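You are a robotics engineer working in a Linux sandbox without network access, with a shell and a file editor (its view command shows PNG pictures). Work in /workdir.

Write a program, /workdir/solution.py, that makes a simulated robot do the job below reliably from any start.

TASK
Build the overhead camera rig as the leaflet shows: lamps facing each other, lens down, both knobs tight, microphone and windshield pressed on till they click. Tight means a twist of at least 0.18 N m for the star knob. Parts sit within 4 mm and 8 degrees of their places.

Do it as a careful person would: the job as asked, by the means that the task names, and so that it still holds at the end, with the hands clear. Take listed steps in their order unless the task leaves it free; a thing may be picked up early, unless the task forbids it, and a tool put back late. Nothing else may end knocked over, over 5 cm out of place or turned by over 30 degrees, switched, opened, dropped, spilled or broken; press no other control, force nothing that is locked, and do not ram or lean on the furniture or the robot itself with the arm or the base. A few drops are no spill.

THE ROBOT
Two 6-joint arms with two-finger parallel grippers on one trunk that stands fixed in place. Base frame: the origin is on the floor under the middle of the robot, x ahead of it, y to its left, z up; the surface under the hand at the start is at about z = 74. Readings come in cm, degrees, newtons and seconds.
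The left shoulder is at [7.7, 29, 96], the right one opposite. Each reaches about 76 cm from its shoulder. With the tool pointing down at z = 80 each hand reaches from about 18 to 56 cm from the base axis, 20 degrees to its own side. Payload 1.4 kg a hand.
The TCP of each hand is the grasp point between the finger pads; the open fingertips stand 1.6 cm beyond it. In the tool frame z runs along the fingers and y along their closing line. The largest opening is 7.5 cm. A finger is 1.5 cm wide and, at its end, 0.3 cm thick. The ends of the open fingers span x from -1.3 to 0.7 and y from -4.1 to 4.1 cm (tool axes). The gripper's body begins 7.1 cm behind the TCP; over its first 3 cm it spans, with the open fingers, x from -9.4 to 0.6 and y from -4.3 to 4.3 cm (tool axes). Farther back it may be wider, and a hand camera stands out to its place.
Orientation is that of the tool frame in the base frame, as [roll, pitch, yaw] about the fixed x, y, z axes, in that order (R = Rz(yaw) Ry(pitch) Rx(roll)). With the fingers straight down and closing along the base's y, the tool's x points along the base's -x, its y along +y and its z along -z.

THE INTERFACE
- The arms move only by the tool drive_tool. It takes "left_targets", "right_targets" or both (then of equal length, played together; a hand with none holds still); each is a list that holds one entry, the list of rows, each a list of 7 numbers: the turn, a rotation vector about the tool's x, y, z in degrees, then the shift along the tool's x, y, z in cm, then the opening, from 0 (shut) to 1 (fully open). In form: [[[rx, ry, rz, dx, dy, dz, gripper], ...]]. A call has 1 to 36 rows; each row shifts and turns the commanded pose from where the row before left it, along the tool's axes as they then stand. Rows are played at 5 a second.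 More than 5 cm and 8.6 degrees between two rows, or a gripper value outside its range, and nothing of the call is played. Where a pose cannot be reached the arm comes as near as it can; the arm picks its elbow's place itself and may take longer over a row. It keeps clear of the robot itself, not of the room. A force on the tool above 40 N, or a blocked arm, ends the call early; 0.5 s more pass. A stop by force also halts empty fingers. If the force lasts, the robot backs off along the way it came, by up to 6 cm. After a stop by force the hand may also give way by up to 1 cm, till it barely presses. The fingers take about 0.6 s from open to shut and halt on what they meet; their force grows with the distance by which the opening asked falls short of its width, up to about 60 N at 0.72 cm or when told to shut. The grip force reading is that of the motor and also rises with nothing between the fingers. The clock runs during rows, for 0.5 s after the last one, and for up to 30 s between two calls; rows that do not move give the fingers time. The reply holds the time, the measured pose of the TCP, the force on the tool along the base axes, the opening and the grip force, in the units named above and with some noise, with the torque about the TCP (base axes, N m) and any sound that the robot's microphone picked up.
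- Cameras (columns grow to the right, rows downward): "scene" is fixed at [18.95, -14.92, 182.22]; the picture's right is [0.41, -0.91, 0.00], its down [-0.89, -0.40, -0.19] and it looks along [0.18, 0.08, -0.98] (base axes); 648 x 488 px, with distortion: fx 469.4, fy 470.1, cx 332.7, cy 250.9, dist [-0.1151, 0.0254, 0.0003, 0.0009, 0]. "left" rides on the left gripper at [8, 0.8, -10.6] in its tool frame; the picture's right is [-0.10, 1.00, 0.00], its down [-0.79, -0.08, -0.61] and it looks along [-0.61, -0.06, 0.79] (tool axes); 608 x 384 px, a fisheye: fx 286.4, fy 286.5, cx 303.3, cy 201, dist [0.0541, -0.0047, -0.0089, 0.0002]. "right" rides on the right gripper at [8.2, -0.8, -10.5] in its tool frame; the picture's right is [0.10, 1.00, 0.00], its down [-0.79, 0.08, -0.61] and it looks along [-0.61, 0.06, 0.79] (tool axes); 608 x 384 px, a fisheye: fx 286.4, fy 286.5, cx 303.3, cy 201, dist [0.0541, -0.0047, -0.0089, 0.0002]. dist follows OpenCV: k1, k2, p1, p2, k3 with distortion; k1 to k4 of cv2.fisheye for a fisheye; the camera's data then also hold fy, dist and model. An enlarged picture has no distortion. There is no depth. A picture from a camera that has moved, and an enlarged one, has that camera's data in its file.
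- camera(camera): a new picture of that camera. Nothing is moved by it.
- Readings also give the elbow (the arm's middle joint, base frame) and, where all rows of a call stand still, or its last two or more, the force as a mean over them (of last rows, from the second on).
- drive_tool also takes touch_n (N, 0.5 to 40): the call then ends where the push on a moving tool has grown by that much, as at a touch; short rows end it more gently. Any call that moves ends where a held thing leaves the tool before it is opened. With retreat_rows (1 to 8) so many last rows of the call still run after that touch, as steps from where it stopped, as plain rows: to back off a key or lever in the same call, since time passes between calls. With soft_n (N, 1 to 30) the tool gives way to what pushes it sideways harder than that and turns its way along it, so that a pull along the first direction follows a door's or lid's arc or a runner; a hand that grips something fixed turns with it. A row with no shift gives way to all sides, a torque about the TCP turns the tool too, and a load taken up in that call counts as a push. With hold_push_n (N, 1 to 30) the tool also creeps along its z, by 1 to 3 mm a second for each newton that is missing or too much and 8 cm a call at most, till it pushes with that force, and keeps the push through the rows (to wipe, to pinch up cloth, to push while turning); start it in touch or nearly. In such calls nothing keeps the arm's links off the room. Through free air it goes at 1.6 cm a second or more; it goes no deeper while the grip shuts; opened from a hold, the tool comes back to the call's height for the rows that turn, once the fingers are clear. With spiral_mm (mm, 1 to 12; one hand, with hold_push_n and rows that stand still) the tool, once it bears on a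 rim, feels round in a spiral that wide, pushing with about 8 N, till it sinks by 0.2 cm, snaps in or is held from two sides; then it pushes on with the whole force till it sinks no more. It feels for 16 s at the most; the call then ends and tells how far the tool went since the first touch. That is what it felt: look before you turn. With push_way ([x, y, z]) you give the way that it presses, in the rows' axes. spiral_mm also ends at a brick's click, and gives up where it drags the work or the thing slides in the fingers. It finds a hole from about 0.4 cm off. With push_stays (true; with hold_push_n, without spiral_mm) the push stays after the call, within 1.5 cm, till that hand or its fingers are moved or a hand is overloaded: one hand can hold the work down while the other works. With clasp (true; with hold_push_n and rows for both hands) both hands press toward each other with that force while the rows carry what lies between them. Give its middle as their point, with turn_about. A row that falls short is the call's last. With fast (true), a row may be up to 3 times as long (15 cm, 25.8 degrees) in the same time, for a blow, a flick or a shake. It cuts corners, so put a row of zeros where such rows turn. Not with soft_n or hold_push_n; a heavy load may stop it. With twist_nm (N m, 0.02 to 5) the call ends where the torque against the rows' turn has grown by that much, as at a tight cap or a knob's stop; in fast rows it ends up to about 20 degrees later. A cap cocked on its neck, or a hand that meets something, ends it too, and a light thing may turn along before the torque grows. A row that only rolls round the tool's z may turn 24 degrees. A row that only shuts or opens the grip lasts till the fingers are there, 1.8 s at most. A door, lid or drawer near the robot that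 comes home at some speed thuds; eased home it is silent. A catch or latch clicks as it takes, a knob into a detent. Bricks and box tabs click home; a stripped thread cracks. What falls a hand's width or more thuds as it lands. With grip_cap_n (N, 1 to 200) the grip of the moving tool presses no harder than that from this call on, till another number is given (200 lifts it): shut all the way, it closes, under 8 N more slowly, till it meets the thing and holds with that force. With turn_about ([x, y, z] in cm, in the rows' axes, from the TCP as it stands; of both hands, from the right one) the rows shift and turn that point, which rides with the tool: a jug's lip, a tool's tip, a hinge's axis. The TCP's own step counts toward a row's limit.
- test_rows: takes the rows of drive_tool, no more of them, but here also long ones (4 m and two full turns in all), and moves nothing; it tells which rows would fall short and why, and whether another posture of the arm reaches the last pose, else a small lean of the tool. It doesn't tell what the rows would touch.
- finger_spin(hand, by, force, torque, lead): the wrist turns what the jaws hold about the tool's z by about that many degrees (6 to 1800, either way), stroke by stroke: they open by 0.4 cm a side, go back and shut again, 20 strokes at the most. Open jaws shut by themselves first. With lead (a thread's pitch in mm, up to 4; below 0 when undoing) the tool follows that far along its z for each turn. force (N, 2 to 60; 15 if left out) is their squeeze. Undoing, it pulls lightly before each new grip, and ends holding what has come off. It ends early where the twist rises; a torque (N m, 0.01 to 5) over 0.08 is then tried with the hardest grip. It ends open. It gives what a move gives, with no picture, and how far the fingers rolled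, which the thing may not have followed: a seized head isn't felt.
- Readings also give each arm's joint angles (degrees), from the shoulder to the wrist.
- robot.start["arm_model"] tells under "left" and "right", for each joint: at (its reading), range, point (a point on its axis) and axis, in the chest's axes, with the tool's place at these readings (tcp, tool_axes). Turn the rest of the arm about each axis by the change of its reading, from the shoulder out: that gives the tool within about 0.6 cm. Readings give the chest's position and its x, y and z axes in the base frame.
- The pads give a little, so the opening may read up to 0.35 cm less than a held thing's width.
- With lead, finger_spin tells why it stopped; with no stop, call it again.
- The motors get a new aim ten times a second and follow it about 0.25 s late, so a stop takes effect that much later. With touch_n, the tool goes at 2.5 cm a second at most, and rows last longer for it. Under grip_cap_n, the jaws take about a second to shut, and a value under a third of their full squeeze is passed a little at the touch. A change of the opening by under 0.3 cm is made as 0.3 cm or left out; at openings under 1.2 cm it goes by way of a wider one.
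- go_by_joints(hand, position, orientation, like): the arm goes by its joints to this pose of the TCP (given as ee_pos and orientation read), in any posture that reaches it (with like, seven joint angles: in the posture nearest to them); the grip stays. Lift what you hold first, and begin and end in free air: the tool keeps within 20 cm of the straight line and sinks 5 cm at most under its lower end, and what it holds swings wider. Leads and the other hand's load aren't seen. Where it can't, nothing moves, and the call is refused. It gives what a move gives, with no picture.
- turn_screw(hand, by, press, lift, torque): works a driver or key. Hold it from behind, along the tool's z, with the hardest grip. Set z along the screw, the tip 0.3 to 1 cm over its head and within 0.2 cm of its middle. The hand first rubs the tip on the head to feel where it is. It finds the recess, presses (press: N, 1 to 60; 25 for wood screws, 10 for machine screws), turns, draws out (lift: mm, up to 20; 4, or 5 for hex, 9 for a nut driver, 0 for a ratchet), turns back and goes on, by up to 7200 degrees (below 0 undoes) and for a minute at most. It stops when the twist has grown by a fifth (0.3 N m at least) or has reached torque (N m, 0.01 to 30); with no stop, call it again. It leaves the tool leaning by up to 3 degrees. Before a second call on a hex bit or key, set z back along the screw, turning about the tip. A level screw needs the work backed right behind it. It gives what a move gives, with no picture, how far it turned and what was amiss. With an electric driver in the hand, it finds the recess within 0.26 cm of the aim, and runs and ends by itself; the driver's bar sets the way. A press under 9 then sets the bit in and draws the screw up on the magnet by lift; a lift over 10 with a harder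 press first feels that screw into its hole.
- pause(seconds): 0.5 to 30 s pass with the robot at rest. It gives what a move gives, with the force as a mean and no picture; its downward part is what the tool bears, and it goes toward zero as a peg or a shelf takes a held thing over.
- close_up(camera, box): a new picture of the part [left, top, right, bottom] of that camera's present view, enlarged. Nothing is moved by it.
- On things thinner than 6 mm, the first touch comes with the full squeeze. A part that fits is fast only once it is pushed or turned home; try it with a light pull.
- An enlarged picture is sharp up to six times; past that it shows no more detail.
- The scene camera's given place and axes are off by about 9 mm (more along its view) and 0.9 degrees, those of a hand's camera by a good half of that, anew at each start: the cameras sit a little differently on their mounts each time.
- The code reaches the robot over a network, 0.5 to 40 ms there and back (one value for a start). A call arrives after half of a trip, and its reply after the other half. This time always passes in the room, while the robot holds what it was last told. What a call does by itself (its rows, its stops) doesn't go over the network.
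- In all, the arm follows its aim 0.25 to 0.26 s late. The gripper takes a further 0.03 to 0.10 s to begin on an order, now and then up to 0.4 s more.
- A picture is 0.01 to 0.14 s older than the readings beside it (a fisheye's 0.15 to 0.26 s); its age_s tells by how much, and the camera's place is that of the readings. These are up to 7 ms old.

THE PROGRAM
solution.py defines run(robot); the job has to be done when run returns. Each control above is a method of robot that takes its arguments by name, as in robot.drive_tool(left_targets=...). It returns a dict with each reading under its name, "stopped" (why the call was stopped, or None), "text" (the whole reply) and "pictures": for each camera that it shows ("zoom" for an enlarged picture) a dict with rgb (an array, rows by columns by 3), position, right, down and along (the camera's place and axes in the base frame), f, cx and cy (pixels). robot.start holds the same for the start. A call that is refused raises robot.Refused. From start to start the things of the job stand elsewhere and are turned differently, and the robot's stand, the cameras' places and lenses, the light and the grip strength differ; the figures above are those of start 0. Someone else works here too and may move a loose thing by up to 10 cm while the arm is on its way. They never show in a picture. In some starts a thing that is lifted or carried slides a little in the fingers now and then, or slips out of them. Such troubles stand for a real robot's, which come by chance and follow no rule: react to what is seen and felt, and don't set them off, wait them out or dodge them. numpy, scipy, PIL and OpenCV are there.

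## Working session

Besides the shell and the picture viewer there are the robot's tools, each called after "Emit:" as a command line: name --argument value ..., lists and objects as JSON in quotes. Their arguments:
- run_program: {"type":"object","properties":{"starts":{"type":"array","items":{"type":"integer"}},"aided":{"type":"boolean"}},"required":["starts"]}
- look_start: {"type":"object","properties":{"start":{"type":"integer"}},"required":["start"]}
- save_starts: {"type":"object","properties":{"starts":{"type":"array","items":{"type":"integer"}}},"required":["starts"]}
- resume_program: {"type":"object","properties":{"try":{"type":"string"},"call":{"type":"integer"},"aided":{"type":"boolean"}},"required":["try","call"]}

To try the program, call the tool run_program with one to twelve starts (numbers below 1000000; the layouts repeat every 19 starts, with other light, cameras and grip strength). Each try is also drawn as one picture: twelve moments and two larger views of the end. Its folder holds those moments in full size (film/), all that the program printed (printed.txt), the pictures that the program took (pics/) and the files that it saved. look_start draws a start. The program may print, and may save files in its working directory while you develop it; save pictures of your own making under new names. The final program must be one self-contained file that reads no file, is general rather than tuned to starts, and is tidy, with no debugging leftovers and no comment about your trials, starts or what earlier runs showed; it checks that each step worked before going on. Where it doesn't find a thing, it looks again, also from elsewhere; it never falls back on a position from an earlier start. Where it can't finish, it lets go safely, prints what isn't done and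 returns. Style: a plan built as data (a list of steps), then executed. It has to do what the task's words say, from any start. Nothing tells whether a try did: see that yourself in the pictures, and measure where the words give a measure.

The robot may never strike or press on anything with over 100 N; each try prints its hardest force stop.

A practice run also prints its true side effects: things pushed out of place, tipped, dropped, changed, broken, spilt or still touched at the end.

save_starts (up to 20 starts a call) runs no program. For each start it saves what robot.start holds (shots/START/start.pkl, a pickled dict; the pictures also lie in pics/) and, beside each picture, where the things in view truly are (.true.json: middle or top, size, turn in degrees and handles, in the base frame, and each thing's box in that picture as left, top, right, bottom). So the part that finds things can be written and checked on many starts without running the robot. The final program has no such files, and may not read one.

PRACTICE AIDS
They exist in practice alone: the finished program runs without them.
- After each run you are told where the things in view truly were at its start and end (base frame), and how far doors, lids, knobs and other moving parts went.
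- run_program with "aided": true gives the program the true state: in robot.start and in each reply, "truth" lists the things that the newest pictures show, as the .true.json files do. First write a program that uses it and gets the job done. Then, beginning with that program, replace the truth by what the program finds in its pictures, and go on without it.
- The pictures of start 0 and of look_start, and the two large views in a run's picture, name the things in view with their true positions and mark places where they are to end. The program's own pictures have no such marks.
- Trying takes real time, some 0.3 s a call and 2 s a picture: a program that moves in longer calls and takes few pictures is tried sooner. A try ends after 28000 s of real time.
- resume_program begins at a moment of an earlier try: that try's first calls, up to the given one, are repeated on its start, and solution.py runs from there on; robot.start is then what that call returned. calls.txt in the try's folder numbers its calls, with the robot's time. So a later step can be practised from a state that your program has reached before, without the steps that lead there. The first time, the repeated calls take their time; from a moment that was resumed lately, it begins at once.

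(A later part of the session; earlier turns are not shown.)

```bash
cd /workdir && cat dev/src/h_eyes.py
```

```text
# Joint angles, alike for both arms: where an arm waits and watches, and from where it surveys the table.
PARK = np.array([-5, -10, 94, 76, 84, -35.0])
ASIDE = np.array([-25, 7, 82, 76, 70, -50.0])
SURVEY = np.array([ASIDE, (-24, -24, 114, 77, 88, 10), (-8, -24, 114, 75, 70, 18), (14, -27, 115, 76, 90, 3),
                   (17, -19, 111, 57, 84, -6), (38, 5, 83, 78, 90, 10), (42, 28, 55, 78, 100, 45),
                   (8, 25, 62, 76, 85, -25), PARK])


class Surveyor(Driver):
    """Finds out where things are, and where the arms truly are."""

    def __init__(self, robot):
        super().__init__(robot)
        self.rig, self.surveys, self.stale, self.last_goal = None, 0, False, np.eye(4)
        self.letdowns = []      # where a close look did not show the kind of thing that was expected

    def all_of(self, kind):
        return [thing for thing in self.scene.things if thing.kind is kind]

    def sight_fingers(self, arm):
        """Measures how the camera sits on the hand."""
        tips = apply(arm.tool.T, box((-3, 1), 9, (-2, 1.6)))
        for points, reaches in ((None, (1.6, 1, .6, .3, .1)), (tips, (.2, .1, .05))):
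            prior = {arm.camera: spread(arm.camera, (.4, .3, .7), .4, arm.camera.world)}
            result = fit([self.look(arm, points)], [arm.fingers], [], prior, reaches)
        if result.support[arm.fingers] < .5:
            arm.camera.T = arm.given_mount
            return
        arm.mount_sighting = arm.camera.T, result.covariance(arm.camera) + np.diag([.03] * 3 + [.1] * 3) ** 2

    def sight_rig(self, wide):
        """Where the rig is seen from a wide view and a close one; and the camera's pose on it, with its covariance."""
        T = spot_rig(wide)
        if T is None:
            return None
        rig, close = Thing(BASE, T), self.look(wide.arm, apply(T, BASE.shape.bounds)).freeze()
        result = fit([close], [rig], [], {close.camera: spread(close.camera, 2, 3)}, (.3, .15, .08, .05))
        relative = inv(T) @ close.camera.T
        return (T, relative, result.covariance(close.camera)) if result.support[rig] > .45 else None

    def survey(self):
        """Looks the table over from many sides, calibrates the arms, and finds whatever is not yet known.

        Each further survey looks from other places."""
        views, sightings = [], []
        places = SURVEY + min(self.surveys, 1) * np.random.default_rng(self.surveys).uniform(-8, 8, SURVEY.shape)
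        self.surveys += 1
        arms = [arm for arm in self.arms if arm.held is None or arm.held.shape.radius < 6]
        for arm in arms:
            self.travel(arm, PARK)
        for arm in arms:
            for q in places:
                if self.surveys > 1 and min(arm.slack(q), self.scene.clearance(arm, q, arm.gap, load=arm.held)) < MARGIN:
                    continue
                self.travel(arm, q)
                if arm.mount_sighting is None:
                    self.sight_fingers(arm)
                view = self.look(arm).freeze()
                view.classes = classify(view, self.arms)
                views.append(view)
                if self.rig is None and (sighting := self.sight_rig(view)):
                    sightings.append((view, *sighting))
            self.travel(arm, PARK)
        if self.rig is None:
            self.calibrate(sightings)
        for view in views:
            view.camera.T = view.arm.camera_pose(view.q, view.arm.errors)
        keep('survey', views)  #dbg
        self.take_stock(Evidence(views, self.rig))
        self.stale = False

    def calibrate(self, sightings):
        """Places the rig, and fits the arms to it."""
        if len(sightings) < 4:
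            raise Mishap('the base of the rig is not found')
        x, y, yaw = np.median([(*T[:2, 3], np.arctan2(T[1, 0], T[0, 0])) for _, T, _, _ in sightings], 0)
        self.rig = Thing(BASE, at(x, y, TABLE) @ rz(np.degrees(yaw)))
        self.scene.things.append(self.rig)
        for _ in range(3):
            self.rig.T = at(*-np.mean([arm.errors[:2] for arm in self.arms], 0)) @ self.rig.T
            for arm in self.arms:
                arm.sightings = [(view.q, self.rig.T @ relative, covariance)
                                 for view, _, relative, covariance in sightings if view.arm is arm]
                arm.learn()
        for arm in self.arms:  #dbg
            note(arm.name, len(arm.sightings), arm.errors, np.abs([delta(arm.camera_pose(q, arm.errors), T) for q, T, _ in arm.sightings]).max(0))  #dbg
        note('rig', self.rig.T[:2, 3], np.degrees(self.rig.T[1, 0]))  #dbg

    def take_stock(self, evidence):
        """Forgets the loose things that are not where they were, and searches for all that are missing."""
        self.follow_rig(evidence)
        for thing in [thing for thing in self.scene.things if thing.stance in (on_table, in_slot)]:
            was = thing.T
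            if self.match(evidence, thing, [was]) < .35:
                self.lose(thing)
            elif length(delta(was, thing.T)[:3]) < .5:
                thing.T = was
        for thing in self.scene.things:
            evidence.take(thing)
        for i, kind in enumerate(INVENTORY):
            if len(self.all_of(kind)) <= INVENTORY[:i].count(kind) and (thing := self.search(evidence, kind)):
                self.scene.things.append(thing)
                evidence.take(thing)
        self.scene.furnish(*evidence.clutter())

    def follow_rig(self, evidence):
        """Finds the rig anew if it has been moved."""
        found = Thing(BASE, self.rig.T, None, on_table)
        views, parts = evidence.best_views(found.middle), [thing for thing in self.scene.things if thing is not self.rig]
        poses = chain([found.T], (T for view in views if (T := spot_rig(view)) is not None))
        result, _ = best_fit(views, [found], parts, {}, (1.2, .7, .4, .2, .1), poses, enough=.5)
        shift = delta(self.rig.T, found.T) * [1, 1, 0, 0, 0, 1]
        note('   rig', result.support[found], result.poorest[found], shift)  #dbg
        if result.support[found] > .5 and length(shift * [1, 1, 0, 0, 0, .3]) > .7:
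            self.rig.T = self.rig.T @ motion(shift)

    def match(self, evidence, thing, poses):
        """Fits a thing to the survey's views from the best of some poses, and tells how well they bear it out."""
        views = evidence.best_views(thing.middle)
        result, rivals = best_fit(views, [thing], self.scene.things, {}, (1.2, .7, .4, .2, .1), poses)
        thing.rivals = (rivals or thing.rivals)[:4]
        return result.support[thing]

    def candidates(self, evidence, kind):
        """Things of a kind where there may be one, each with a score and its likely poses."""
        for block in self.all_of(BLOCK_OF.get(kind)):
            filled = [thing.T[0, 3] for thing in self.scene.things if thing.parent is block]
            yield from [(1, Thing(kind, slot, block, in_slot), [slot])
                        for slot in SLOTS if all(abs(x - slot[0, 3]) > 1 for x in filled)]
        yield from ((score, Thing(kind, poses[0], None, on_table), poses)
                    for score, poses in evidence.guesses(kind) if score > .35)

    def search(self, evidence, kind):
        """The best match for a kind of thing among all that is not yet accounted for, or None."""
        best, merit = None, 0
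        for score, thing, poses in self.candidates(evidence, kind):
            if .8 * score < merit:
                break
            support = self.match(evidence, thing, poses)
            if thing.parent is None and .25 < support < .66 and (support + .15) * score > merit:
                support = self.match(evidence, thing, thing.variants())
            note(f'   {kind.name} {thing.world[:2, 3].round(1)} score {score:.2f} support {support:.2f}', level=3)  #dbg
            score *= .6 ** sum(other is kind and length(spot - thing.middle) < 3 for other, spot in self.letdowns)
            if support > .3 and score * support > merit:
                best, merit = thing, score * support
        note(kind.name, best and best.world[:2, 3], round(merit, 2), level=2)  #dbg
        return best

    def bodies(self):
        return self.scene.things + [part for arm in self.arms for part in (arm.fingers, arm.palm)]

    def reach(self, arm, T):
        """Brings the tool to the true pose T, once the other arm has made room."""
        other, self.last_goal = self.scene.other(arm), T
        arm.correct(arm.bent_pose())
        for rest in (PARK, ASIDE):
            self.travel(other, rest)
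            if apart(arm.balls(arm.solve(T), arm.gap, arm.held), other.bulk()) > 6:
                break
        try:
            self.travel(arm, arm.solve(T))
        except Mishap:
            self.scene.shunned.append(T)
            raise

    def watch(self, arm, points, elsewhere=False):
        """Brings the arm to where its camera has a good view of the points, if there is such a place."""
        q = plan_lookout(self.scene, arm, points, elsewhere)
        if q is not None:
            with suppress(Mishap):
                self.travel(arm, q)

    def locate(self, view):
        """Corrects a hand's pose by what a wide view shows of the rig, and refines the arm's calibration."""
        arm, view = view.arm, copy(view).freeze()
        prior = {view.camera: 6 * arm.uncertainty(np.eye(4))}
        result = fit([view], [self.rig], self.bodies(), prior, (1.4, .8, .4, .2, .1))
        note('   locate', arm.name, result.support[self.rig], delta(arm.tool.T, view.camera.T @ inv(arm.camera.T)), level=2)  #dbg
        if result.support[self.rig] > .55:
            arm.sightings.append((arm.q, view.camera.T, result.covariance(view.camera)))
            arm.learn()
            arm.correct(view.camera.T @ inv(arm.camera.T))
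        arm.located = True

    def shown_to(self, arm, regions):
        """Those of the regions that lie in the open before the arm's camera."""
        eye, screen = arm.camera.world[:3, 3], self.scene.other(arm).screen()
        return [points for points in regions if arm.lens.shows(arm.pixels(points.mean(0)), 20)
                and length(points.mean(0) - eye) < 50 and not screened(eye, points, screen).all()]

    def measure(self, things, regions, reaches, poses, enough=1.0):
        """Fits things, and the hands' poses, to views of some regions. Gives None if the first thing is not seen."""
        thing, things, views = things[0], list(dict.fromkeys([*things, self.rig])), []
        for arm in self.arms:
            if arm.held is thing or self.shown_to(arm, regions):
                views.append(self.look(arm))
                if not arm.located:
                    self.locate(views[-1])
                views += [self.look(arm, points) for points in self.shown_to(arm, regions)]
        if not views:
            return None
        priors = {view.arm.tool: view.arm.uncertainty(inv(view.arm.camera.T)) for view in views}
        priors.update({other: other.stance(other) for other in things[1:] if other.stance})
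        before = {frame: frame.T for frame in (thing, *priors)}
        result, _ = best_fit(views, things, self.bodies(), priors, reaches, poses, enough)
        note('   measure', thing.kind.name, np.array([result.clearest[t] for t in things]), result.poorest[thing], 'moved', delta(before[thing], thing.T), *[f'{a.name} {delta(before[a.tool], a.tool.T)}' for a in self.arms if a.tool in before], level=2)  #dbg
        snap(thing.kind.name, views, things, self.bodies())  #dbg
        if result.clearest[thing] < .5:
            for frame, T in before.items():
                frame.T = T
            return None
        for arm in self.arms:
            arm.correct(arm.tool.T)
            if arm.held is thing: note('      lash', arm.name, arm.q, arm.lead, 100 * (joints_for(arm.side, inv(arm.footing(arm.errors)) @ arm.tool.T) - joints_for(arm.side, inv(arm.footing(arm.errors)) @ arm.bent_pose())), arm.strain, level=3)  #dbg
        return result

    def lose(self, thing):
        """Forgets a thing, and all that stands on it, so that it is searched for anew."""
        self.scene.things = [other for other in self.scene.things if not other.rides_on(thing)]
        self.stale = True
        thing.attach(None)
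        for arm in self.arms:
            if arm.held is thing:
                arm.held = None

    def doubt(self, thing):
        """Forgets a thing that is not as it seemed, so that other places are favoured in the next search."""
        self.letdowns.append((thing.kind, thing.middle))
        self.lose(thing.parent if thing.stance is in_slot else thing)

    def confirm(self, thing):
        """Looks closely whether a loose thing is still where it was, and refines its pose."""
        things, reaches = [thing] + [thing.parent] * (thing.parent is not None), (1, .5, .25, .12, .06)
        result = self.measure(things, [thing.region], reaches, [thing.T, *thing.rivals])
        if thing.parent is None and not (result and result.clearest[thing] > .62):
            result = self.measure(things, [thing.region], (1.6, *reaches), thing.variants())
        if not result:
            self.doubt(thing)
            raise Mishap(f'the {thing.kind.name} is no longer where it was')
        thing.rivals = []
```

```bash
cd /workdir && cat dev/src/i_hands.py
```

```text
THREAD, FULL_TURN = .6, 2160    # how far a knob goes down its stud, and how far it turns on the way
FIRST_TURN = 45                 # by which its thread is made to catch
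LOBE, NUDGE = 60, 9             # the angle between its lobes, and the steps by which it is tightened
TIGHT = .32                     # N m as read: the twist that is asked for, and a margin for the wrist's friction
KNOB_GAP = 4.3


def sunk(thing, seat):
    """How far a part is in its seat's mouth, or in the least entered of its mouths."""
    return thing.kind.depth - apply(inv(seat.world) @ thing.world, [(x, 0, 0) for x in thing.kind.mouths])[:, 2].max()


def has_entered(thing, seat):
    T = inv(seat.world) @ thing.world
    return sunk(thing, seat) > thing.kind.lead and length(T[:2, 3]) < .35 and angle_between(T[:3, 2], UP) < 3


def mouth_regions(thing, seat):
    """What has to be seen to line a part up with its seat."""
    top = delta(seat.world, thing.world)[2] + min(thing.shape.high[2], 9)
    return [apply(seat.world @ at(x), box(6, 6, (thing.kind.depth - 2, top))) for x in thing.kind.mouths]


def centred(hold):
    """A like hold of a knob, with its axis through the middle of the pads and the fingertips well above its foot."""
    hold = pose(-apply(hold, [-.2, 0, .85])) @ hold
    return raised(.6 - apply(hold, FINGERTIP)[:, 2].min())(hold)


class Fitter(Surveyor):
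    """Takes parts, sets them down and puts them in their seats."""

    def grasp(self, thing, leg):
        arm, grasp = leg.arm, inv(thing.world) @ leg.pick
        self.open_to(arm, leg.gap)
        self.reach(arm, backed(standoff(thing.shape, leg.hold, leg.gap))(leg.pick))
        self.confirm(thing)
        pick = nearest_pose(thing.world @ thing.kind.symmetries @ grasp, leg.pick)
        if length(delta(leg.pick, pick)[:3]) > 1.2 or length(delta(leg.pick, pick)[3:]) > 12:
            raise Mishap(f'the {thing.kind.name} has shifted')
        self.settle(arm, pick, .13, 1.5)
        if thing.flat:
            self.press(arm, raised(-.2)(pick), thing.middle, 1.5)
        self.shut(arm, thing.kind.squeeze)
        note('   shut', arm.gap, 'for', leg.width)  #dbg
        if abs(arm.gap - leg.width + .15) > min(.55, .6 * leg.width):
            self.withdraw(arm, thing, leg.gap)
            raise Mishap(f'the fingers missed the {thing.kind.name}')
        if thing.stance is on_table:
            thing.origins = [thing.T]
        arm.held, thing.parent, thing.T, thing.stance = thing, arm.tool, inv(leg.hold), in_hand

    def lift(self, arm, height=LIFT):
        self.relax(arm)
        arm.held.entered = False
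        self.slide(arm, raised(height)(arm.tool.T))

    def check_hold(self, arm, guides=(), regions=None, anew=True):
        """Measures how the part sits in the hand, and tells how well the things are seen that it is lined up with.

        When it is measured anew, it may have slid or swivelled a long way."""
        thing, sight, down = arm.held, unit(arm.camera.T[:3, 3]), -arm.tool.T[2, :3]
        things, regions = [thing, *guides], regions or [thing.region]
        starts = [pose(depth * sight) @ thing.T for depth in (0, .5, -.5, 1, -1)]
        starts += [pose(drop * down) @ ry(angle) @ thing.T for drop in (0, 1.2, 2.4, -1.2) for angle in (0, 15, -15, 30, -30)]
        result = None if anew else self.measure(things, regions, (.4, .15, .06, .04), starts[:5], enough=.4)
        if not result or result.poorest[thing] < .25:
            result = self.measure(things, regions, (1.2, .7, .4, .2, .1, .05), starts, enough=.62)
        if not result or arm.gap < .1:
            raise Mishap(f'the {thing.kind.name} is not seen in the hand')
        return min((result.clearest[guide] for guide in guides), default=1)

    def best_pose(self, arm, poses, ways, short=0):
        """Of like poses for the held part, the one that suits the arm best. If need be, it may stay `short` of it."""
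        thing, gap = arm.held, arm.gap + RELEASE
        ways = ways + ways_out(thing.shape, inv(thing.T), gap, len(poses))
        for height in 0, short:
            cost = self.scene.rate(arm, raised(height)(poses) @ inv(thing.T), gap, ways, [thing])
            note('   best pose', cost.min(initial=np.inf))  #dbg
            if np.isfinite(cost).any():
                return poses[cost.argmin()]
        raise Mishap(f'the {thing.kind.name} cannot be put there as it is held')

    def withdraw(self, arm, thing, gap):
        """Opens the fingers to a gap, or wider where there is room, and backs away from a thing."""
        way, gaps = self.line(arm, backed(APPROACH)(arm.tool.T)), np.minimum(gap + np.array([1.4, .7, 0]), FULL_GAP)
        room = np.array([self.scene.clearance(arm, way, each, [thing], other_arm=False).min() for each in gaps])
        gap = gaps[np.argmax(room > min(.3, room[-1] - .1))]
        self.open_to(arm, gap)
        self.slide(arm, backed(standoff(thing.shape, inv(thing.world) @ arm.tool.T, gap))(arm.tool.T), 1.5)

    def let_go(self, arm, parent, stance):
        self.relax(arm)
        thing, arm.held = arm.held, None
        thing.attach(parent)
        thing.stance = stance
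        self.withdraw(arm, thing, arm.gap + RELEASE + .15)

    def set_down(self, arm, places):
        """Puts the held part down in the best of some poses."""
        thing = arm.held
        place = self.best_pose(arm, combine(places, thing.kind.symmetries[::3 if thing.kind.round else 1]), [raised(LIFT)])
        self.reach(arm, raised(LIFT)(place) @ inv(thing.T))
        with suppress(Mishap):
            self.check_hold(arm)
        self.settle(arm, raised(.5)(place) @ inv(thing.T), .2)
        self.press(arm, raised(-.15)(place) @ inv(thing.T), thing.middle, .5)
        self.let_go(arm, None, on_table)
        thing.T = place

    def put_aside(self, arm, anyhow):
        """Sets the held part down in a way that it can lie. Failing that, it may be set down anyhow."""
        thing = arm.held
        with suppress(Mishap):
            return self.set_down(arm, stopovers(self.scene, thing) + thing.origins)
        if arm.held and anyhow:
            self.set_down(arm, combine(at(z=[0, .7, 1.4]), stopovers(self.scene, thing, ry([180, 150, 210]) @ thing.T)))

    def watch_seat(self, arm, seat, elsewhere=False):
        """Has the other arm's camera watch the seat of the held part."""
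        kind = arm.held.kind
        mouths = [apply(seat.world @ at(x), box(2.5, 2.5, (kind.depth, kind.depth + 2.5))) for x in kind.mouths]
        self.watch(self.scene.other(arm), np.vstack(mouths), elsewhere)

    def sight_seat(self, arm, seat, guides, anew=False):
        """Measures the held part against its seat, and gives the shift and the turn by which it is off."""
        for needed in (.5, .4, .35):
            if self.check_hold(arm, guides, mouth_regions(arm.held, seat), anew or needed < .5) > needed:
                return delta(seat.world, arm.held.world)
            self.watch_seat(arm, seat, elsewhere=True)
        self.stale = True
        raise Mishap(f'the seat of the {arm.held.kind.name} is not where it was')

    def hover(self, arm, seat, height, tolerance):
        """Holds the part at a height over its seat's mouth. `seat` is a frame on the thing that takes the part."""
        self.settle(arm, raised(arm.held.kind.depth + height)(seat.world) @ inv(arm.held.T), tolerance)

    def line_up(self, arm, seat, guides):
        """Brings the held part just over its seat, till sight and the motors' readings agree on where it is."""
        for height in (.9, .6, .6):
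            self.hover(arm, seat, height, .2)
            expected = delta(seat.world, arm.held.world)
            surprise = self.sight_seat(arm, seat, guides) - expected
            note('   line up', height, expected, surprise)  #dbg
            if length(surprise[:3]) < .12 and length(surprise[3:]) < 1:
                break

    def sink(self, arm, seat, limit):
        """Lowers the held part along its seat's axis, pressing as hard as needed up to a limit."""
        thing, force, clicks = arm.held, 1.0, self.clicks
        height = delta(seat.world, thing.world)[2]
        for _ in range(30):
            goal = max(height - (.2 if force > 1 else .8), -.1)
            stopped = self.press(arm, raised(goal)(seat.world) @ inv(thing.T), seat.world[:3, 3], force)
            was, (x, y, height) = height, delta(seat.world, thing.world)[:3]
            note('     sink', force, delta(seat.world, thing.world), arm.force, level=2)  #dbg
            if stopped or self.clicks > clicks or np.hypot(x, y) > .4 + .03 * force:
                break
            if was - height < .2 or height < .1:
                if force >= limit or (force > 1 and height < .1 and not thing.kind.clicks):
                    break
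                force = min(1.4 * force + 2, limit)
        self.relax(arm)
        if delta(seat.world, thing.world)[2] > height + .25:
            self.press(arm, raised(height)(seat.world) @ inv(thing.T), seat.world[:3, 3], 1)

    def land(self, arm, spot):
        """Sets the held part lightly on a spot of its seat's mouth."""
        kind = arm.held.kind
        self.hover(arm, spot, .35, .1)
        self.press(arm, raised(kind.depth - kind.lead)(spot.world) @ inv(arm.held.T), spot.world[:3, 3], 1.7)

    def tip_in(self, arm, seat, attempt):
        """Dips a corner of the held part into its seat, pushes it into the seat's corner and rights the part there."""
        thing, kind, options = arm.held, arm.held.kind, []
        # Per stage: tilt, distance from the walls, height over the rim, push toward each wall and push down.
        stages = [(6, .3, .35, 0, 0), (6, .3, -.45, 0, 1.2), (6, 0, -.45, 2.2, 1.2), (3, 0, -.45, 2.2, 1.7),
                  (0, 0, -.45, 2, 2), (0, 0, -.6, 0, 2)]
        tilt, back, height, side, down = np.vstack([np.linspace(a, b, 5) for a, b in zip(stages, stages[1:])]).T
        for x, y in (1, 1), (-1, -1), (1, -1), (-1, 1):
            corner = pose(np.multiply(kind.corner, [x, y, 1]))
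            poses = at(-x * back, -y * back, kind.depth + height) @ corner @ rx(-y * tilt) @ ry(x * tilt) @ inv(corner)
            poses, forces = seat.world @ poses @ inv(thing.T), np.c_[x * side, y * side, -down] @ seat.world[:3, :3].T
            q = arm.solve(poses[[0, 9]])
            room = min(arm.slack(q).min(), 4 * self.scene.clearance(arm, q[0], arm.gap, other_arm=False))
            options.append((room, poses, forces))
        options.sort(key=lambda option: -option[0])
        _, poses, forces = options[attempt % max(1, sum(option[0] > 2 for option in options))]
        self.settle(arm, poses[0], .15)
        self.rub(arm, poses, seat.world[:3, 3], forces)

    def catch(self, arm, spot, bar):
        """Gives the held knob a first turn on its stud, and tells by a light pull whether the thread has caught.

        If it has, the knob either stays down or takes this end of the bar along."""
        knob, rest = arm.held, bar.T
        poses = spot.world @ at(z=THREAD) @ rz(np.linspace(0, -FIRST_TURN, 7)) @ inv(knob.T)
        self.rub(arm, poses, spot.world[:3, 3], -3 * UP)
        self.lift(arm, 1.2)
        end = delta(bar.world, spot.world)[0]
        tilted = rest @ at(-end) @ ry(-np.degrees([0, .4, .8, 1.2]) / (2 * end)) @ at(end)
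        self.measure([bar, knob], mouth_regions(knob, spot), (.4, .15, .06, .04), tilted)
        gap, bar.T = delta(bar.world, knob.world)[2] - bar.shape.high[2], rest
        note('   pull', gap, delta(spot.world, knob.world), arm.force)  #dbg
        if gap < THREAD + .55:
            self.press(arm, poses[-1], spot.world[:3, 3], 3)
        return gap < THREAD + .55

    def enter(self, arm, seat, guides):
        """Gets the held part into its seat's mouth, by sight and then by feel."""
        thing, drift = arm.held, np.zeros(2)
        for attempt in range(12 if thing.kind.corner else 40):
            if attempt % 12 == 8:
                self.watch_seat(arm, seat, elsewhere=True)
            if attempt % 4 == 0:
                self.line_up(arm, seat, guides)
            offset = apply(rz(137.5 * attempt), [.025 * attempt ** .5, 0, 0])[:2]
            spot = Frame(at(*offset - drift), seat)
            if thing.kind.corner:
                self.tip_in(arm, seat, attempt)
            else:
                self.land(arm, spot)
            drift += .3 * (delta(seat.world, thing.world)[:2] - offset).clip(-.3, .3)
            note('     at', delta(seat.world, thing.world), arm.force, level=2)  #dbg
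            if thing.kind is KNOB:
                thing.entered = self.catch(arm, spot, guides[-1])
            elif sunk(thing, seat) > .75 * thing.kind.lead:
                self.sight_seat(arm, seat, guides)
                thing.entered = has_entered(thing, seat)
            if thing.entered:
                thing.turned = FIRST_TURN
                return
            if sunk(thing, seat) > -.4:
                self.lift(arm, sunk(thing, seat) + .7)
        raise Mishap(f'the {thing.kind.name} does not go into its seat')

    def swing_range(self, arm, knob, seat):
        """The angles about the seat's axis at which the hand's strokes begin and end."""
        angles = np.arange(-180, 181, 5)
        q = arm.solve(swung(seat.world, angles)(arm.tool.T))
        room = self.scene.clearance(arm, q, KNOB_GAP, [knob])
        blocked = (arm.slack(q) < 1) | (room < min(room[angles == 0] - .25, .1))
        low = angles[blocked & (angles < 0)].max(initial=-185) + 5
        high = angles[blocked & (angles > 0)].min(initial=185) - 5
        stroke = min(high - low if high - low < LOBE else (high - low) // LOBE * LOBE, 3 * LOBE)
        note('   swing', low, high, stroke)  #dbg
        if stroke < 40:
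            raise Mishap('there is no room to turn the knob')
        end = np.clip(-stroke, (low + high - stroke) / 2 - 10, (low + high - stroke) / 2 + 10).clip(low, high - stroke)
        return end + stroke, end

    def screw(self, arm, seat, post):
        """Turns the held knob down its stud, stroke by stroke, till it bears a twist of TIGHT, and lets it go.

        A twist that comes sooner than the thread's end counts only if it comes again after fresh grips."""
        self.travel(self.scene.other(arm), PARK)
        knob, arm.held = arm.held, None
        yaw = delta(seat.world, knob.world)[5]
        hold, yaw = rz(yaw) @ inv(knob.T), yaw + knob.turned
        knob.attach(post)
        knob.stance, (begin, end) = in_seat, self.swing_range(arm, knob, seat)
        angle, resists, stops = 0, False, []

        def on_stud(angles):
            return seat.world @ at(z=THREAD * max(1 - knob.turned / FULL_TURN, 0)) @ rz(angles)

        def swing(to, force, **options):
            """Gives the angle that the hand has got to."""
            poses = on_stud(np.linspace(angle, to, int(abs(to - angle) / 7) + 2)[1:]) @ hold
            self.rub(arm, poses, seat.world[:3, 3], -force * UP, **options)
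            return to + delta(seat.world @ rz(to), arm.tool.T @ inv(hold))[5]

        for _ in range(120):
            if angle < end + NUDGE or knob.turned in stops:
                self.relax(arm)
                self.open_to(arm, KNOB_GAP)
                hold = centred(hold)
                angle, resists = swing(begin - 15 * (len(stops) % 3), 0), False
                self.settle(arm, on_stud(angle) @ hold, .2)
                self.shut(arm, 20)
            if resists:
                self.shut(arm, 60)
            if arm.gap < 2.3:
                raise Mishap('the fingers have slipped off the knob')
            was, angle = angle, swing(angle - NUDGE, 1) if resists else swing(end, 3, twist_nm=.3)
            knob.turned += was - angle
            knob.T = inv(post.world) @ on_stud(yaw - knob.turned)
            note('     nudge' if resists else '     stroke', knob.turned, delta(seat.world, arm.tool.T @ inv(hold)), arm.torque, arm.gap, level=2)  #dbg
            if resists and arm.torque[2] > TIGHT and arm.gap > 2.3:
                stops.append(knob.turned)
                if knob.turned > .95 * FULL_TURN or sum(knob.turned - stop < LOBE for stop in stops) > 2:
                    self.relax(arm)
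                    return self.withdraw(arm, knob, KNOB_GAP)
            resists = not resists or arm.torque[2] > TIGHT / 2
            if knob.turned > 1.7 * FULL_TURN:
                knob.entered = False
                break
        raise Mishap('the knob does not get tight')

    def push_home(self, arm, seat, guides):
        """Pushes the held part down its seat, and tells whether it clicked."""
        thing, kind, clicks = arm.held, arm.held.kind, self.clicks
        for extra in (1, 1.3, 1.3):
            self.sink(arm, seat, kind.push * extra)
            if kind.clicks and self.clicks > clicks:
                thing.T = inv(arm.tool.T) @ seat.world @ rz(delta(seat.world, thing.world)[5])
                return True
            miss = self.sight_seat(arm, seat, guides)
            note('   sunk', miss, self.clicks - clicks)  #dbg
            if sunk(thing, seat) < kind.depth / 2 and not has_entered(thing, seat):
                self.lift(arm, sunk(thing, seat) + 1)
                raise Mishap(f'the {kind.name} does not go home')
            if miss[2] < .25 and not kind.clicks:
                break
        return False

    def inspect(self, thing, seat, guides):
        """Whether a part that has been let go sits in its seat. In doubt, it is looked at again from elsewhere."""
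        home, seen = inv(thing.parent.world) @ seat.world, False
        for arm in None, *self.arms:
            if arm:
                self.watch(arm, thing.region, elsewhere=True)
            if self.measure([thing, *guides], [thing.region], (.5, .25, .12, .06), [home, home @ at(z=.5), thing.T]):
                miss, seen = delta(seat.world, thing.world), True
                note('   seated', miss)  #dbg
                thing.entered = has_entered(thing, seat)
                if length(miss[:3] * [1, 1, .75]) < .27 and length(miss[3:5 if thing.kind.round else 6]) < 4:
                    return True
        if not seen:
            self.lose(thing)
        return False
```

```bash
cd /workdir && cat dev/src/j_plan.py dev/src/y_exp.py dev/src/z_debug.py
```

```text
# ---------------------------------------------------------------------------------- the plan

@dataclass(eq=False)
class Step:
    name: str
    kind: Kind
    on: tuple           # the part that takes it, or the two that it spans
    place: np.ndarray   # its pose there
    guides: tuple = ()  # further parts that it is lined up with


PLAN = [
    Step('microphone', MICROPHONE, ('base',), at(6.75, -7, 1.65)),
    Step('windshield', WINDSHIELD, ('microphone',), at(z=3.8)),
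    Step('right lamp', LAMP, ('base',), at(-5.5, -12, 1.65)),
    Step('left lamp', LAMP, ('base',), at(-5.5, 12, 1.65) @ rz(180)),
    Step('blue filter', BLUE_FILTER, ('right lamp',), at(0, .82, 4.1)),
    Step('orange filter', ORANGE_FILTER, ('left lamp',), at(0, .82, 4.1)),
    Step('right post', POST, ('base',), at(1.94, -13, 1.65)),
    Step('left post', POST, ('base',), at(1.94, 13, 1.65)),
    Step('cross bar', BAR, ('right post', 'left post'), at(z=15)),
    Step('right knob', KNOB, ('right post',), at(z=16), ('cross bar',)),
    Step('left knob', KNOB, ('left post',), at(z=16), ('cross bar',)),
    Step('cradle', CRADLE, ('cross bar',), at()),
    Step('camera', CAMERA, ('cradle',), at(z=.4)),
]


ATTEMPTS = 8


class Builder(Fitter):
    """Carries out the plan."""

    def __init__(self, robot):
        super().__init__(robot)
        self.begun, self.built = {}, {}

    def part_for(self, step):
        """The loose part that the step has begun on, else the rightmost of its kind, as the plan takes that side first."""
        loose = [thing for thing in self.all_of(step.kind) if thing not in self.built.values()]
        if self.begun.get(step) in loose:
            return self.begun[step]
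        return min(loose, key=lambda thing: (thing in self.begun.values(), thing.world[1, 3]), default=None)

    def seat_for(self, step):
        places = [Frame(step.place, self.built.get(name, self.rig)) for name in step.on]
        return Span(*places) if len(places) == 2 else places[0]

    def carrier_for(self, step):
        return self.built.get(step.on[0], self.rig) if len(step.on) == 1 else self.rig

    def guides_for(self, step):
        return [self.built.get(name, self.rig) for name in step.on + step.guides]

    @contextmanager
    def foresee(self, step):
        """Makes the scene, for a while, what it will be when a step is due."""
        things, built = self.scene.things, self.built
        self.built = dict(built)
        for earlier in PLAN[len(built):PLAN.index(step)]:
            part = self.part_for(earlier)
            self.built[earlier.name] = Thing(earlier.kind, self.seat_for(earlier).world)
            self.scene.things = [thing for thing in self.scene.things if thing is not part] + [self.built[earlier.name]]
        try:
            yield
        finally:
            self.scene.things, self.built = things, built

    def shut_in(self, step):
        """The later steps, each with its part, whose parts would be hard to get at once this step is done."""
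        def pick_cost(thing, when):
            with self.foresee(when):
                costs = (min(rate_picks(self.scene, arm, thing, askew).cost.min() for arm in self.arms) for askew in range(3))
                return next(filter(np.isfinite, costs), np.inf)

        following = PLAN[PLAN.index(step) + 1:]
        for later in following:
            with self.foresee(later):
                thing = self.part_for(later)
            if thing and pick_cost(thing, later) > (now := pick_cost(thing, step) + 4) < pick_cost(thing, following[0]):
                yield later, thing

    def take(self, thing, step, direct=True):
        """Picks up a step's part. Gives the arm if it can seat the part; else the part is set down in a better place."""
        near = self.arms[int(thing.middle[1] < 0)]
        self.travel(self.scene.other(near), PARK)
        self.watch(near, thing.region)
        self.confirm(thing)
        with self.foresee(step):
            seat = self.seat_for(step).world
        leg = plan_carry(self.scene, thing, seat, lambda: self.foresee(step), direct)
        if leg.arm is None:
            if direct:
                self.doubt(thing)
            raise Mishap(f'the {step.name} is out of reach')
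        note('   leg', leg.arm.name, leg.cost, 'width', leg.width, 'lean', angle_between(leg.pick[:3, 2], -UP), angle_between(leg.hold[:3, 2], -UP), 'hold', leg.hold[:3, 3], 'via', None if leg.stopover is None else leg.stopover[:3, 3])  #dbg
        height = LIFT + {in_seat: thing.kind.depth, in_slot: 1}.get(thing.stance, 0)
        self.grasp(thing, leg)
        self.begun[step] = thing
        if thing.entered:
            return leg.arm
        self.lift(leg.arm, height)
        if leg.stopover is None:
            return leg.arm
        self.set_down(leg.arm, leg.stopover)
        return None

    def look_in_seat(self, step, thing):
        """Looks whether a part that was lost over its seat has fallen in."""
        place, guides = self.seat_for(step), self.guides_for(step)
        if length((thing.world - place.world)[:2, 3]) < 3:
            thing.T = nearest_pose(seat_poses(step.kind, place.world), thing.world)
            seat = Frame(inv(place.world) @ thing.T, place)
            thing.attach(self.carrier_for(step))
            thing.stance = in_seat
            self.scene.things.append(thing)
            self.inspect(thing, seat, guides)

    def fetch(self, step):
        """Gets the step's part into a hand that can seat it."""
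        if step in self.begun and self.begun[step] not in self.scene.things:
            self.look_in_seat(step, self.begun[step])
        for _ in range(4):
            if self.stale or self.part_for(step) is None:
                self.survey()
            thing = self.part_for(step)
            if thing is None:
                raise Mishap(f'the {step.name} is not found')
            if arm := next((arm for arm in self.arms if arm.held is thing), None) or self.take(thing, step):
                return arm
        raise Mishap(f'no hold is found for the {step.name}')

    def install(self, step):
        arm, kind = self.fetch(step), step.kind
        thing, place, guides = arm.held, self.seat_for(step), self.guides_for(step)
        poses = seat_poses(kind, place.world)
        if thing.entered:
            chosen = nearest_pose(poses, thing.world)
        else:
            chosen = self.best_pose(arm, poses, seat_ways(kind, place.world), short=kind.depth / 2)
            self.reach(arm, raised(kind.depth + 2.5)(chosen) @ inv(thing.T))
        seat = Frame(inv(place.world) @ chosen, place)
        self.watch_seat(arm, seat)
        self.sight_seat(arm, seat, guides, anew=True)
        checkpoint(self, arm, seat, guides)  #dbg
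        if not thing.entered:
            self.enter(arm, seat, guides)
        if kind is KNOB:
            self.screw(arm, seat, self.carrier_for(step))
        else:
            clicked = self.push_home(arm, seat, guides)
            self.let_go(arm, self.carrier_for(step), in_seat)
            if not (clicked or self.inspect(thing, seat, guides)):
                raise Mishap(f'the {step.name} does not sit right')
        thing.stance, self.built[step.name] = in_place, thing

    def recover(self, afresh):
        """Gets the hands into free air after a mishap. To begin afresh, it also empties them and has all looked over."""
        self.stale |= afresh
        for arm in self.arms:
            self.relax(arm)
            if arm.held and arm.gap < .1:
                self.lose(arm.held)
            if arm.held and (arm.held.entered or arm.opening > 0):
                self.let_go(arm, self.rig, in_seat)
            if not arm.held and arm.opening == 0:
                self.open_to(arm, arm.gap + 2)
            if self.scene.clearance(arm, arm.q, arm.gap, load=arm.held) < .5:
                self.slide(arm, raised(2)(arm.tool.T) if arm.held else backed(2.5)(arm.tool.T))
            self.make_room(arm)
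            if arm.held and afresh:
                self.put_aside(arm, anyhow=arm.held.kind not in BLOCK_OF)

    def persist(self, name, action, *arguments, attempts=ATTEMPTS):
        """Tries an action till it works, and tells whether it did."""
        self.scene.shunned = []
        for attempt in range(attempts):
            try:
                action(*arguments)
                return True
            except (Mishap, self.robot.Refused) as mishap:
                print(f'{name}: {mishap}')
                note('MISHAP', mishap); checkpoint(self)  #dbg
            self.scene.shunned += [self.last_goal] * (attempt > 0)
            with suppress(Mishap, self.robot.Refused):
                self.recover(afresh=attempt % 2 == 1 or attempt == attempts - 1)
        return False

    def build(self):
        if not self.rig and not self.persist('survey', self.survey):
            return
        for step in PLAN[len(self.built):]:
            note('==', step.name); checkpoint(self)  #dbg
            for later, thing in self.shut_in(step):
                note('   shut in', later.name)  #dbg
                self.persist(later.name, self.take, thing, later, False, attempts=1)
            if not self.persist(step.name, self.install, step):
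                return

    def finish(self):
        """Leaves the hands empty and clear of everything."""
        for arm in self.arms:
            with suppress(Mishap, self.robot.Refused):
                if arm.held:
                    self.put_aside(arm, anyhow=True)
            with suppress(Mishap, self.robot.Refused):
                if arm.held:
                    self.let_go(arm, None, on_table)
                self.travel(arm, PARK)


def run(robot):
    robot = Counter(robot)  #dbg
    builder = Builder(robot)
    builder = resumed(robot) or builder  #dbg
    builder.build()
    builder.finish()
    undone = [step.name for step in PLAN if step.name not in builder.built]
    print('Not done: ' + ', '.join(undone) if undone else 'The rig is built.')


def draw(view, things, others=(), g=.7, k=1):
    im = (255 * (view.rgb / 255.) ** g).astype(np.uint8)
    im = cv2.resize(im, None, fx=k, fy=k, interpolation=cv2.INTER_CUBIC)
    for thing in things:
        e = view.edges(thing, [*things, *others], 4 / k)
        if not e: continue
        e.match(.05)
        for p, o, w in zip(e.pixels, e.misses(), e.weight):
            cv2.circle(im, tuple(((p + .5) * k * 16 - 8).astype(int)), 14, (0, 60, 255) if abs(o) < 2.2 * e.noise and w > .2 else (255, 0, 0), -1, cv2.LINE_AA, 4)
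    return im


import gzip, pickle, os, time, io
np.set_printoptions(precision=2, suppress=True, linewidth=190)
DEBUG = dict(level=3, n=0, calls=0, time=0)


def note(*a, level=1):
    if level <= DEBUG['level']:
        with open('log.txt', 'a') if DEBUG.get('file', True) else nullcontext() as f:
            print(f"[{DEBUG['calls']} {DEBUG['time']:.0f}s]", *[round(float(x), 2) if isinstance(x, (float, np.floating)) else x for x in a], file=f)


def _globals():
    G = globals(); ids = {}
    for k, v in G.items():
        if isinstance(v, (type, Kind)) and getattr(v, '__module__', None) == __name__: ids[id(v)] = k
        if isinstance(v, Kind): ids[id(v.shape)] = k + '.shape'
        if getattr(v, '__globals__', None) is G: ids[id(v)] = k
    for i, step in enumerate(PLAN): ids[id(step)] = f'PLAN[{i}]'
    return ids


def dump(obj, path):
    ids = _globals()
    class P(pickle.Pickler):
        def persistent_id(self, o):
            return 'ROBOT' if isinstance(o, Counter) else ids.get(id(o))
    with gzip.open(path, 'wb', 1) as f: P(f).dump(obj)


def restore(path, robot=None):
    class U(pickle.Unpickler):
        def persistent_load(self, k): return robot if k == 'ROBOT' else eval(k, globals())
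    return U((gzip.open if open(path, 'rb').read(2) == b'\x1f\x8b' else open)(path, 'rb')).load()


def _view_state(self):
    d = dict(self.__dict__); d['rgb'] = d['rgb'].astype(np.uint8); del d['features']
    if 'classes' in d: d['classes'] = np.packbits(d['classes'] > 0, axis=-1)
    return d
def _view_set(self, d):
    self.__dict__.update(d); self.features = cv2.GaussianBlur(np.float32(self.rgb), (0, 0), .8) @ MIX.T
    if 'classes' in d: self.classes = np.unpackbits(self.classes, axis=-1)[..., :len(CLASSES) + 1] * np.uint8(255)
View.__getstate__, View.__setstate__ = _view_state, _view_set


def keep(name, obj):
    dump(obj, f"{name}_{DEBUG['calls']}.pkl")


def snap(tag, views, things, others=()):
    ims = [draw(v, things, others) for v in views]
    ims = [cv2.resize(im, None, fx=384 / im.shape[0], fy=384 / im.shape[0], interpolation=cv2.INTER_AREA) for im in ims]
    h = max(i.shape[0] for i in ims)
    cv2.imwrite(f"s{DEBUG['calls']:04d}_{tag.replace(' ', '_')}.jpg", np.hstack([np.pad(i, [(0, h - i.shape[0]), (0, 0), (0, 0)]) for i in ims])[..., ::-1])


class Counter:
    """Counts the calls made to the robot."""
    def __init__(self, robot): self.robot, self.start, self.Refused = robot, robot.start, robot.Refused
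    def __getattr__(self, name):
        def call(**kw):
            r = getattr(self.robot, name)(**kw)
            DEBUG['calls'] += 1; DEBUG['time'] = r.get('time_s', DEBUG['time'])
            if 'truth' in r: DEBUG['truth'] = r['truth']
            extra = [l for l in r['text'].split('\n') if not l.startswith(('left_', 'right_', 'chest', 'time_s', 'truth', 'left joints allow', 'right joints allow', 'stops so far'))] if name not in ('camera', 'close_up') else []
            if extra: note('   >>', ' | '.join(extra)[:400])
            return r
        return call


def resumed(robot):
    if robot.start.get('time_s', 9) > 1:
        b, first, DEBUG['calls'], rest = restore(open('/workdir/dev/resume.txt').read().strip(), robot)
        for t in b.scene.things: t.shape = t.kind.shape
        if os.path.exists('/workdir/dev/trial.py'):
            exec(open('/workdir/dev/trial.py').read(), globals())
            trial(b, *rest)
        return b


def checkpoint(builder, *rest):
    dump((builder, DEBUG.get('step'), DEBUG['calls'], rest), f"cp_{DEBUG['calls']}.pkl")
    note('   checkpoint', level=3)
```

```bash
cd /workdir && grep -n "==\|MISHAP\|leg \|shut in" runs/031_start163/log.txt | cut -c1-220; echo; grep -n "==\|MISHAP\|leg \|shut in\|shut \|blocked" runs/031_start151/log.txt | tail -42 | cut -c1-220
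```

```text
51:[58 42s] == microphone
57:[61 66s]    leg right 9.48 width 1.4 lean 26.88 70.0 hold [1.16 0.   5.2 ] via [52.31 -7.95 77.16]
75:[83 93s]    leg right 4.19 width 1.4 lean 46.96 50.0 hold [1.06 0.   5.55] via None
112:[125 140s] == windshield
117:[129 149s]    leg right 8.33 width 3.0 lean 10.03 80.0 hold [0.58 0.   1.67] via [51.63 -6.46 77.15]
131:[147 171s]    leg right 3.84 width 3.0 lean 40.04 50.0 hold [0.51 0.   1.86] via None
162:[183 210s] == right lamp
167:[187 221s]    leg right 1.37 width 5.0 lean 0.1 0.0 hold [-0.  -0.1  5.6] via None
200:[229 254s] == left lamp
205:[233 263s]    leg left 3.16 width 5.0 lean 15.06 15.0 hold [ 0.   -0.2   5.59] via None
237:[273 296s] == blue filter
242:[277 305s]    leg right 2.89 width 0.3 lean 5.39 5.0 hold [-0.03  0.    5.9 ] via None
309:[354 371s] MISHAP the blue filter does not sit right
314:[358 379s]    leg right 2.95 width 0.3 lean 8.81 10.0 hold [-0.07  0.    5.93] via None
337:[386 402s] == orange filter
342:[390 410s]    leg right 3.22 width 0.3 lean 25.12 25.0 hold [-0.17  0.    5.95] via None
448:[517 565s] MISHAP the orange filter does not sit right
481:[576 631s]    leg left 21.97 width 4.2 lean 35.07 55.0 hold [-0.   -1.69  5.66] via None
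486:[582 639s] MISHAP the orange filter is no longer where it was
501:[628 693s] MISHAP the orange filter is not found
516:[670 747s] MISHAP the orange filter is not found
530:[718 806s] MISHAP the orange filter is not found
545:[762 861s] MISHAP the orange filter is not found
560:[806 917s] MISHAP the orange filter is not found
574:[854 975s] MISHAP the orange filter is not found

225:[258 299s]    leg right 2.11 width 5.0 lean 29.95 30.0 hold [-0.    0.35  5.55] via None
231:[268 313s]    shut 4.94 for 5.0
259:[302 339s] == blue filter
264:[306 348s]    leg right 3.04 width 0.3 lean 9.69 10.0 hold [-0.07  0.    5.93] via None
268:[312 355s]    shut 0.24 for 0.3
312:[365 406s] == orange filter
317:[369 414s]    leg right 3.56 width 0.3 lean 24.79 25.0 hold [-0.17  0.    5.95] via None
321:[375 423s]    shut 0.22 for 0.3
364:[426 463s] == right post
369:[430 472s]    leg right 3.35 width 2 lean 49.38 50.0 hold [-0.91  0.   10.26] via None
373:[437 484s]    shut 1.93 for 2
408:[477 524s] == left post
413:[481 531s]    leg left 2.67 width 2 lean 34.89 35.0 hold [-0.73  0.   10.33] via None
417:[487 539s]    shut 1.93 for 2
453:[530 570s] == cross bar
458:[534 577s]    leg right 15.09 width 7.05 lean 30.03 30.0 hold [-0.   -2.2   1.84] via None
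463:[541 585s]       blocked [ -8.63  -8.21 -20.27] [-2.2 -1.4  2.3]
464:[541 585s] MISHAP the hand has met something
469:[544 587s]    leg right 20.97 width 7.05 lean 30.14 30.0 hold [-0.   -2.2   1.84] via None
475:[552 597s]       blocked [-12.4  -15.   -15.92] [ 0.3 -0.5  1. ]
476:[552 597s] MISHAP the hand has met something
483:[594 650s]    leg right 20.13 width 7.05 lean 49.11 50.0 hold [-0.   -2.31  1.64] via None
488:[601 659s]       blocked [-6.23 -6.71 -8.09] [-0.2 -0.6 -1.5]
489:[602 661s]    shut 0.0 for 7.05
490:[604 664s] MISHAP the fingers missed the cross bar
497:[609 666s]    leg right 26.44 width 7.05 lean 48.94 50.0 hold [-0.   -2.31  1.64] via None
502:[616 680s]       blocked [ 1.82 -2.19 -7.35] [-1.3 -0.6  0.5]
503:[617 681s]    shut 0.0 for 7.05
504:[619 684s] MISHAP the fingers missed the cross bar
510:[659 732s]    leg right 32.41 width 7.05 lean 49.14 50.0 hold [-0.   -2.31  1.64] via None
515:[666 742s]       blocked [ 5.13 -5.31 -6.65] [-0.7 -0.8  1.2]
516:[667 744s]    shut 0.0 for 7.05
517:[669 747s] MISHAP the fingers missed the cross bar
522:[672 749s]    leg right 32.89 width 7.05 lean 30.54 30.0 hold [-0.   -2.2   1.84] via None
527:[679 758s]       blocked [ -3.    -5.6  -15.97] [-1.3 -2.   0.1]
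528:[679 758s] MISHAP the hand has met something
534:[715 803s]    leg right 22.09 width 7.05 lean 49.26 50.0 hold [-0.   -2.31  1.64] via None
539:[722 814s]       blocked [11.17 -5.15 -8.3 ] [-1.1  1.7  1.3]
540:[722 814s] MISHAP the hand has met something
545:[726 818s]    leg right 34.28 width 7.05 lean 49.31 50.0 hold [-0.   -2.31  1.64] via None
550:[733 829s]       blocked [ -3.44  -7.47 -13.8 ] [-4.3 -5.1  2. ]
551:[733 829s] MISHAP the hand has met something
```

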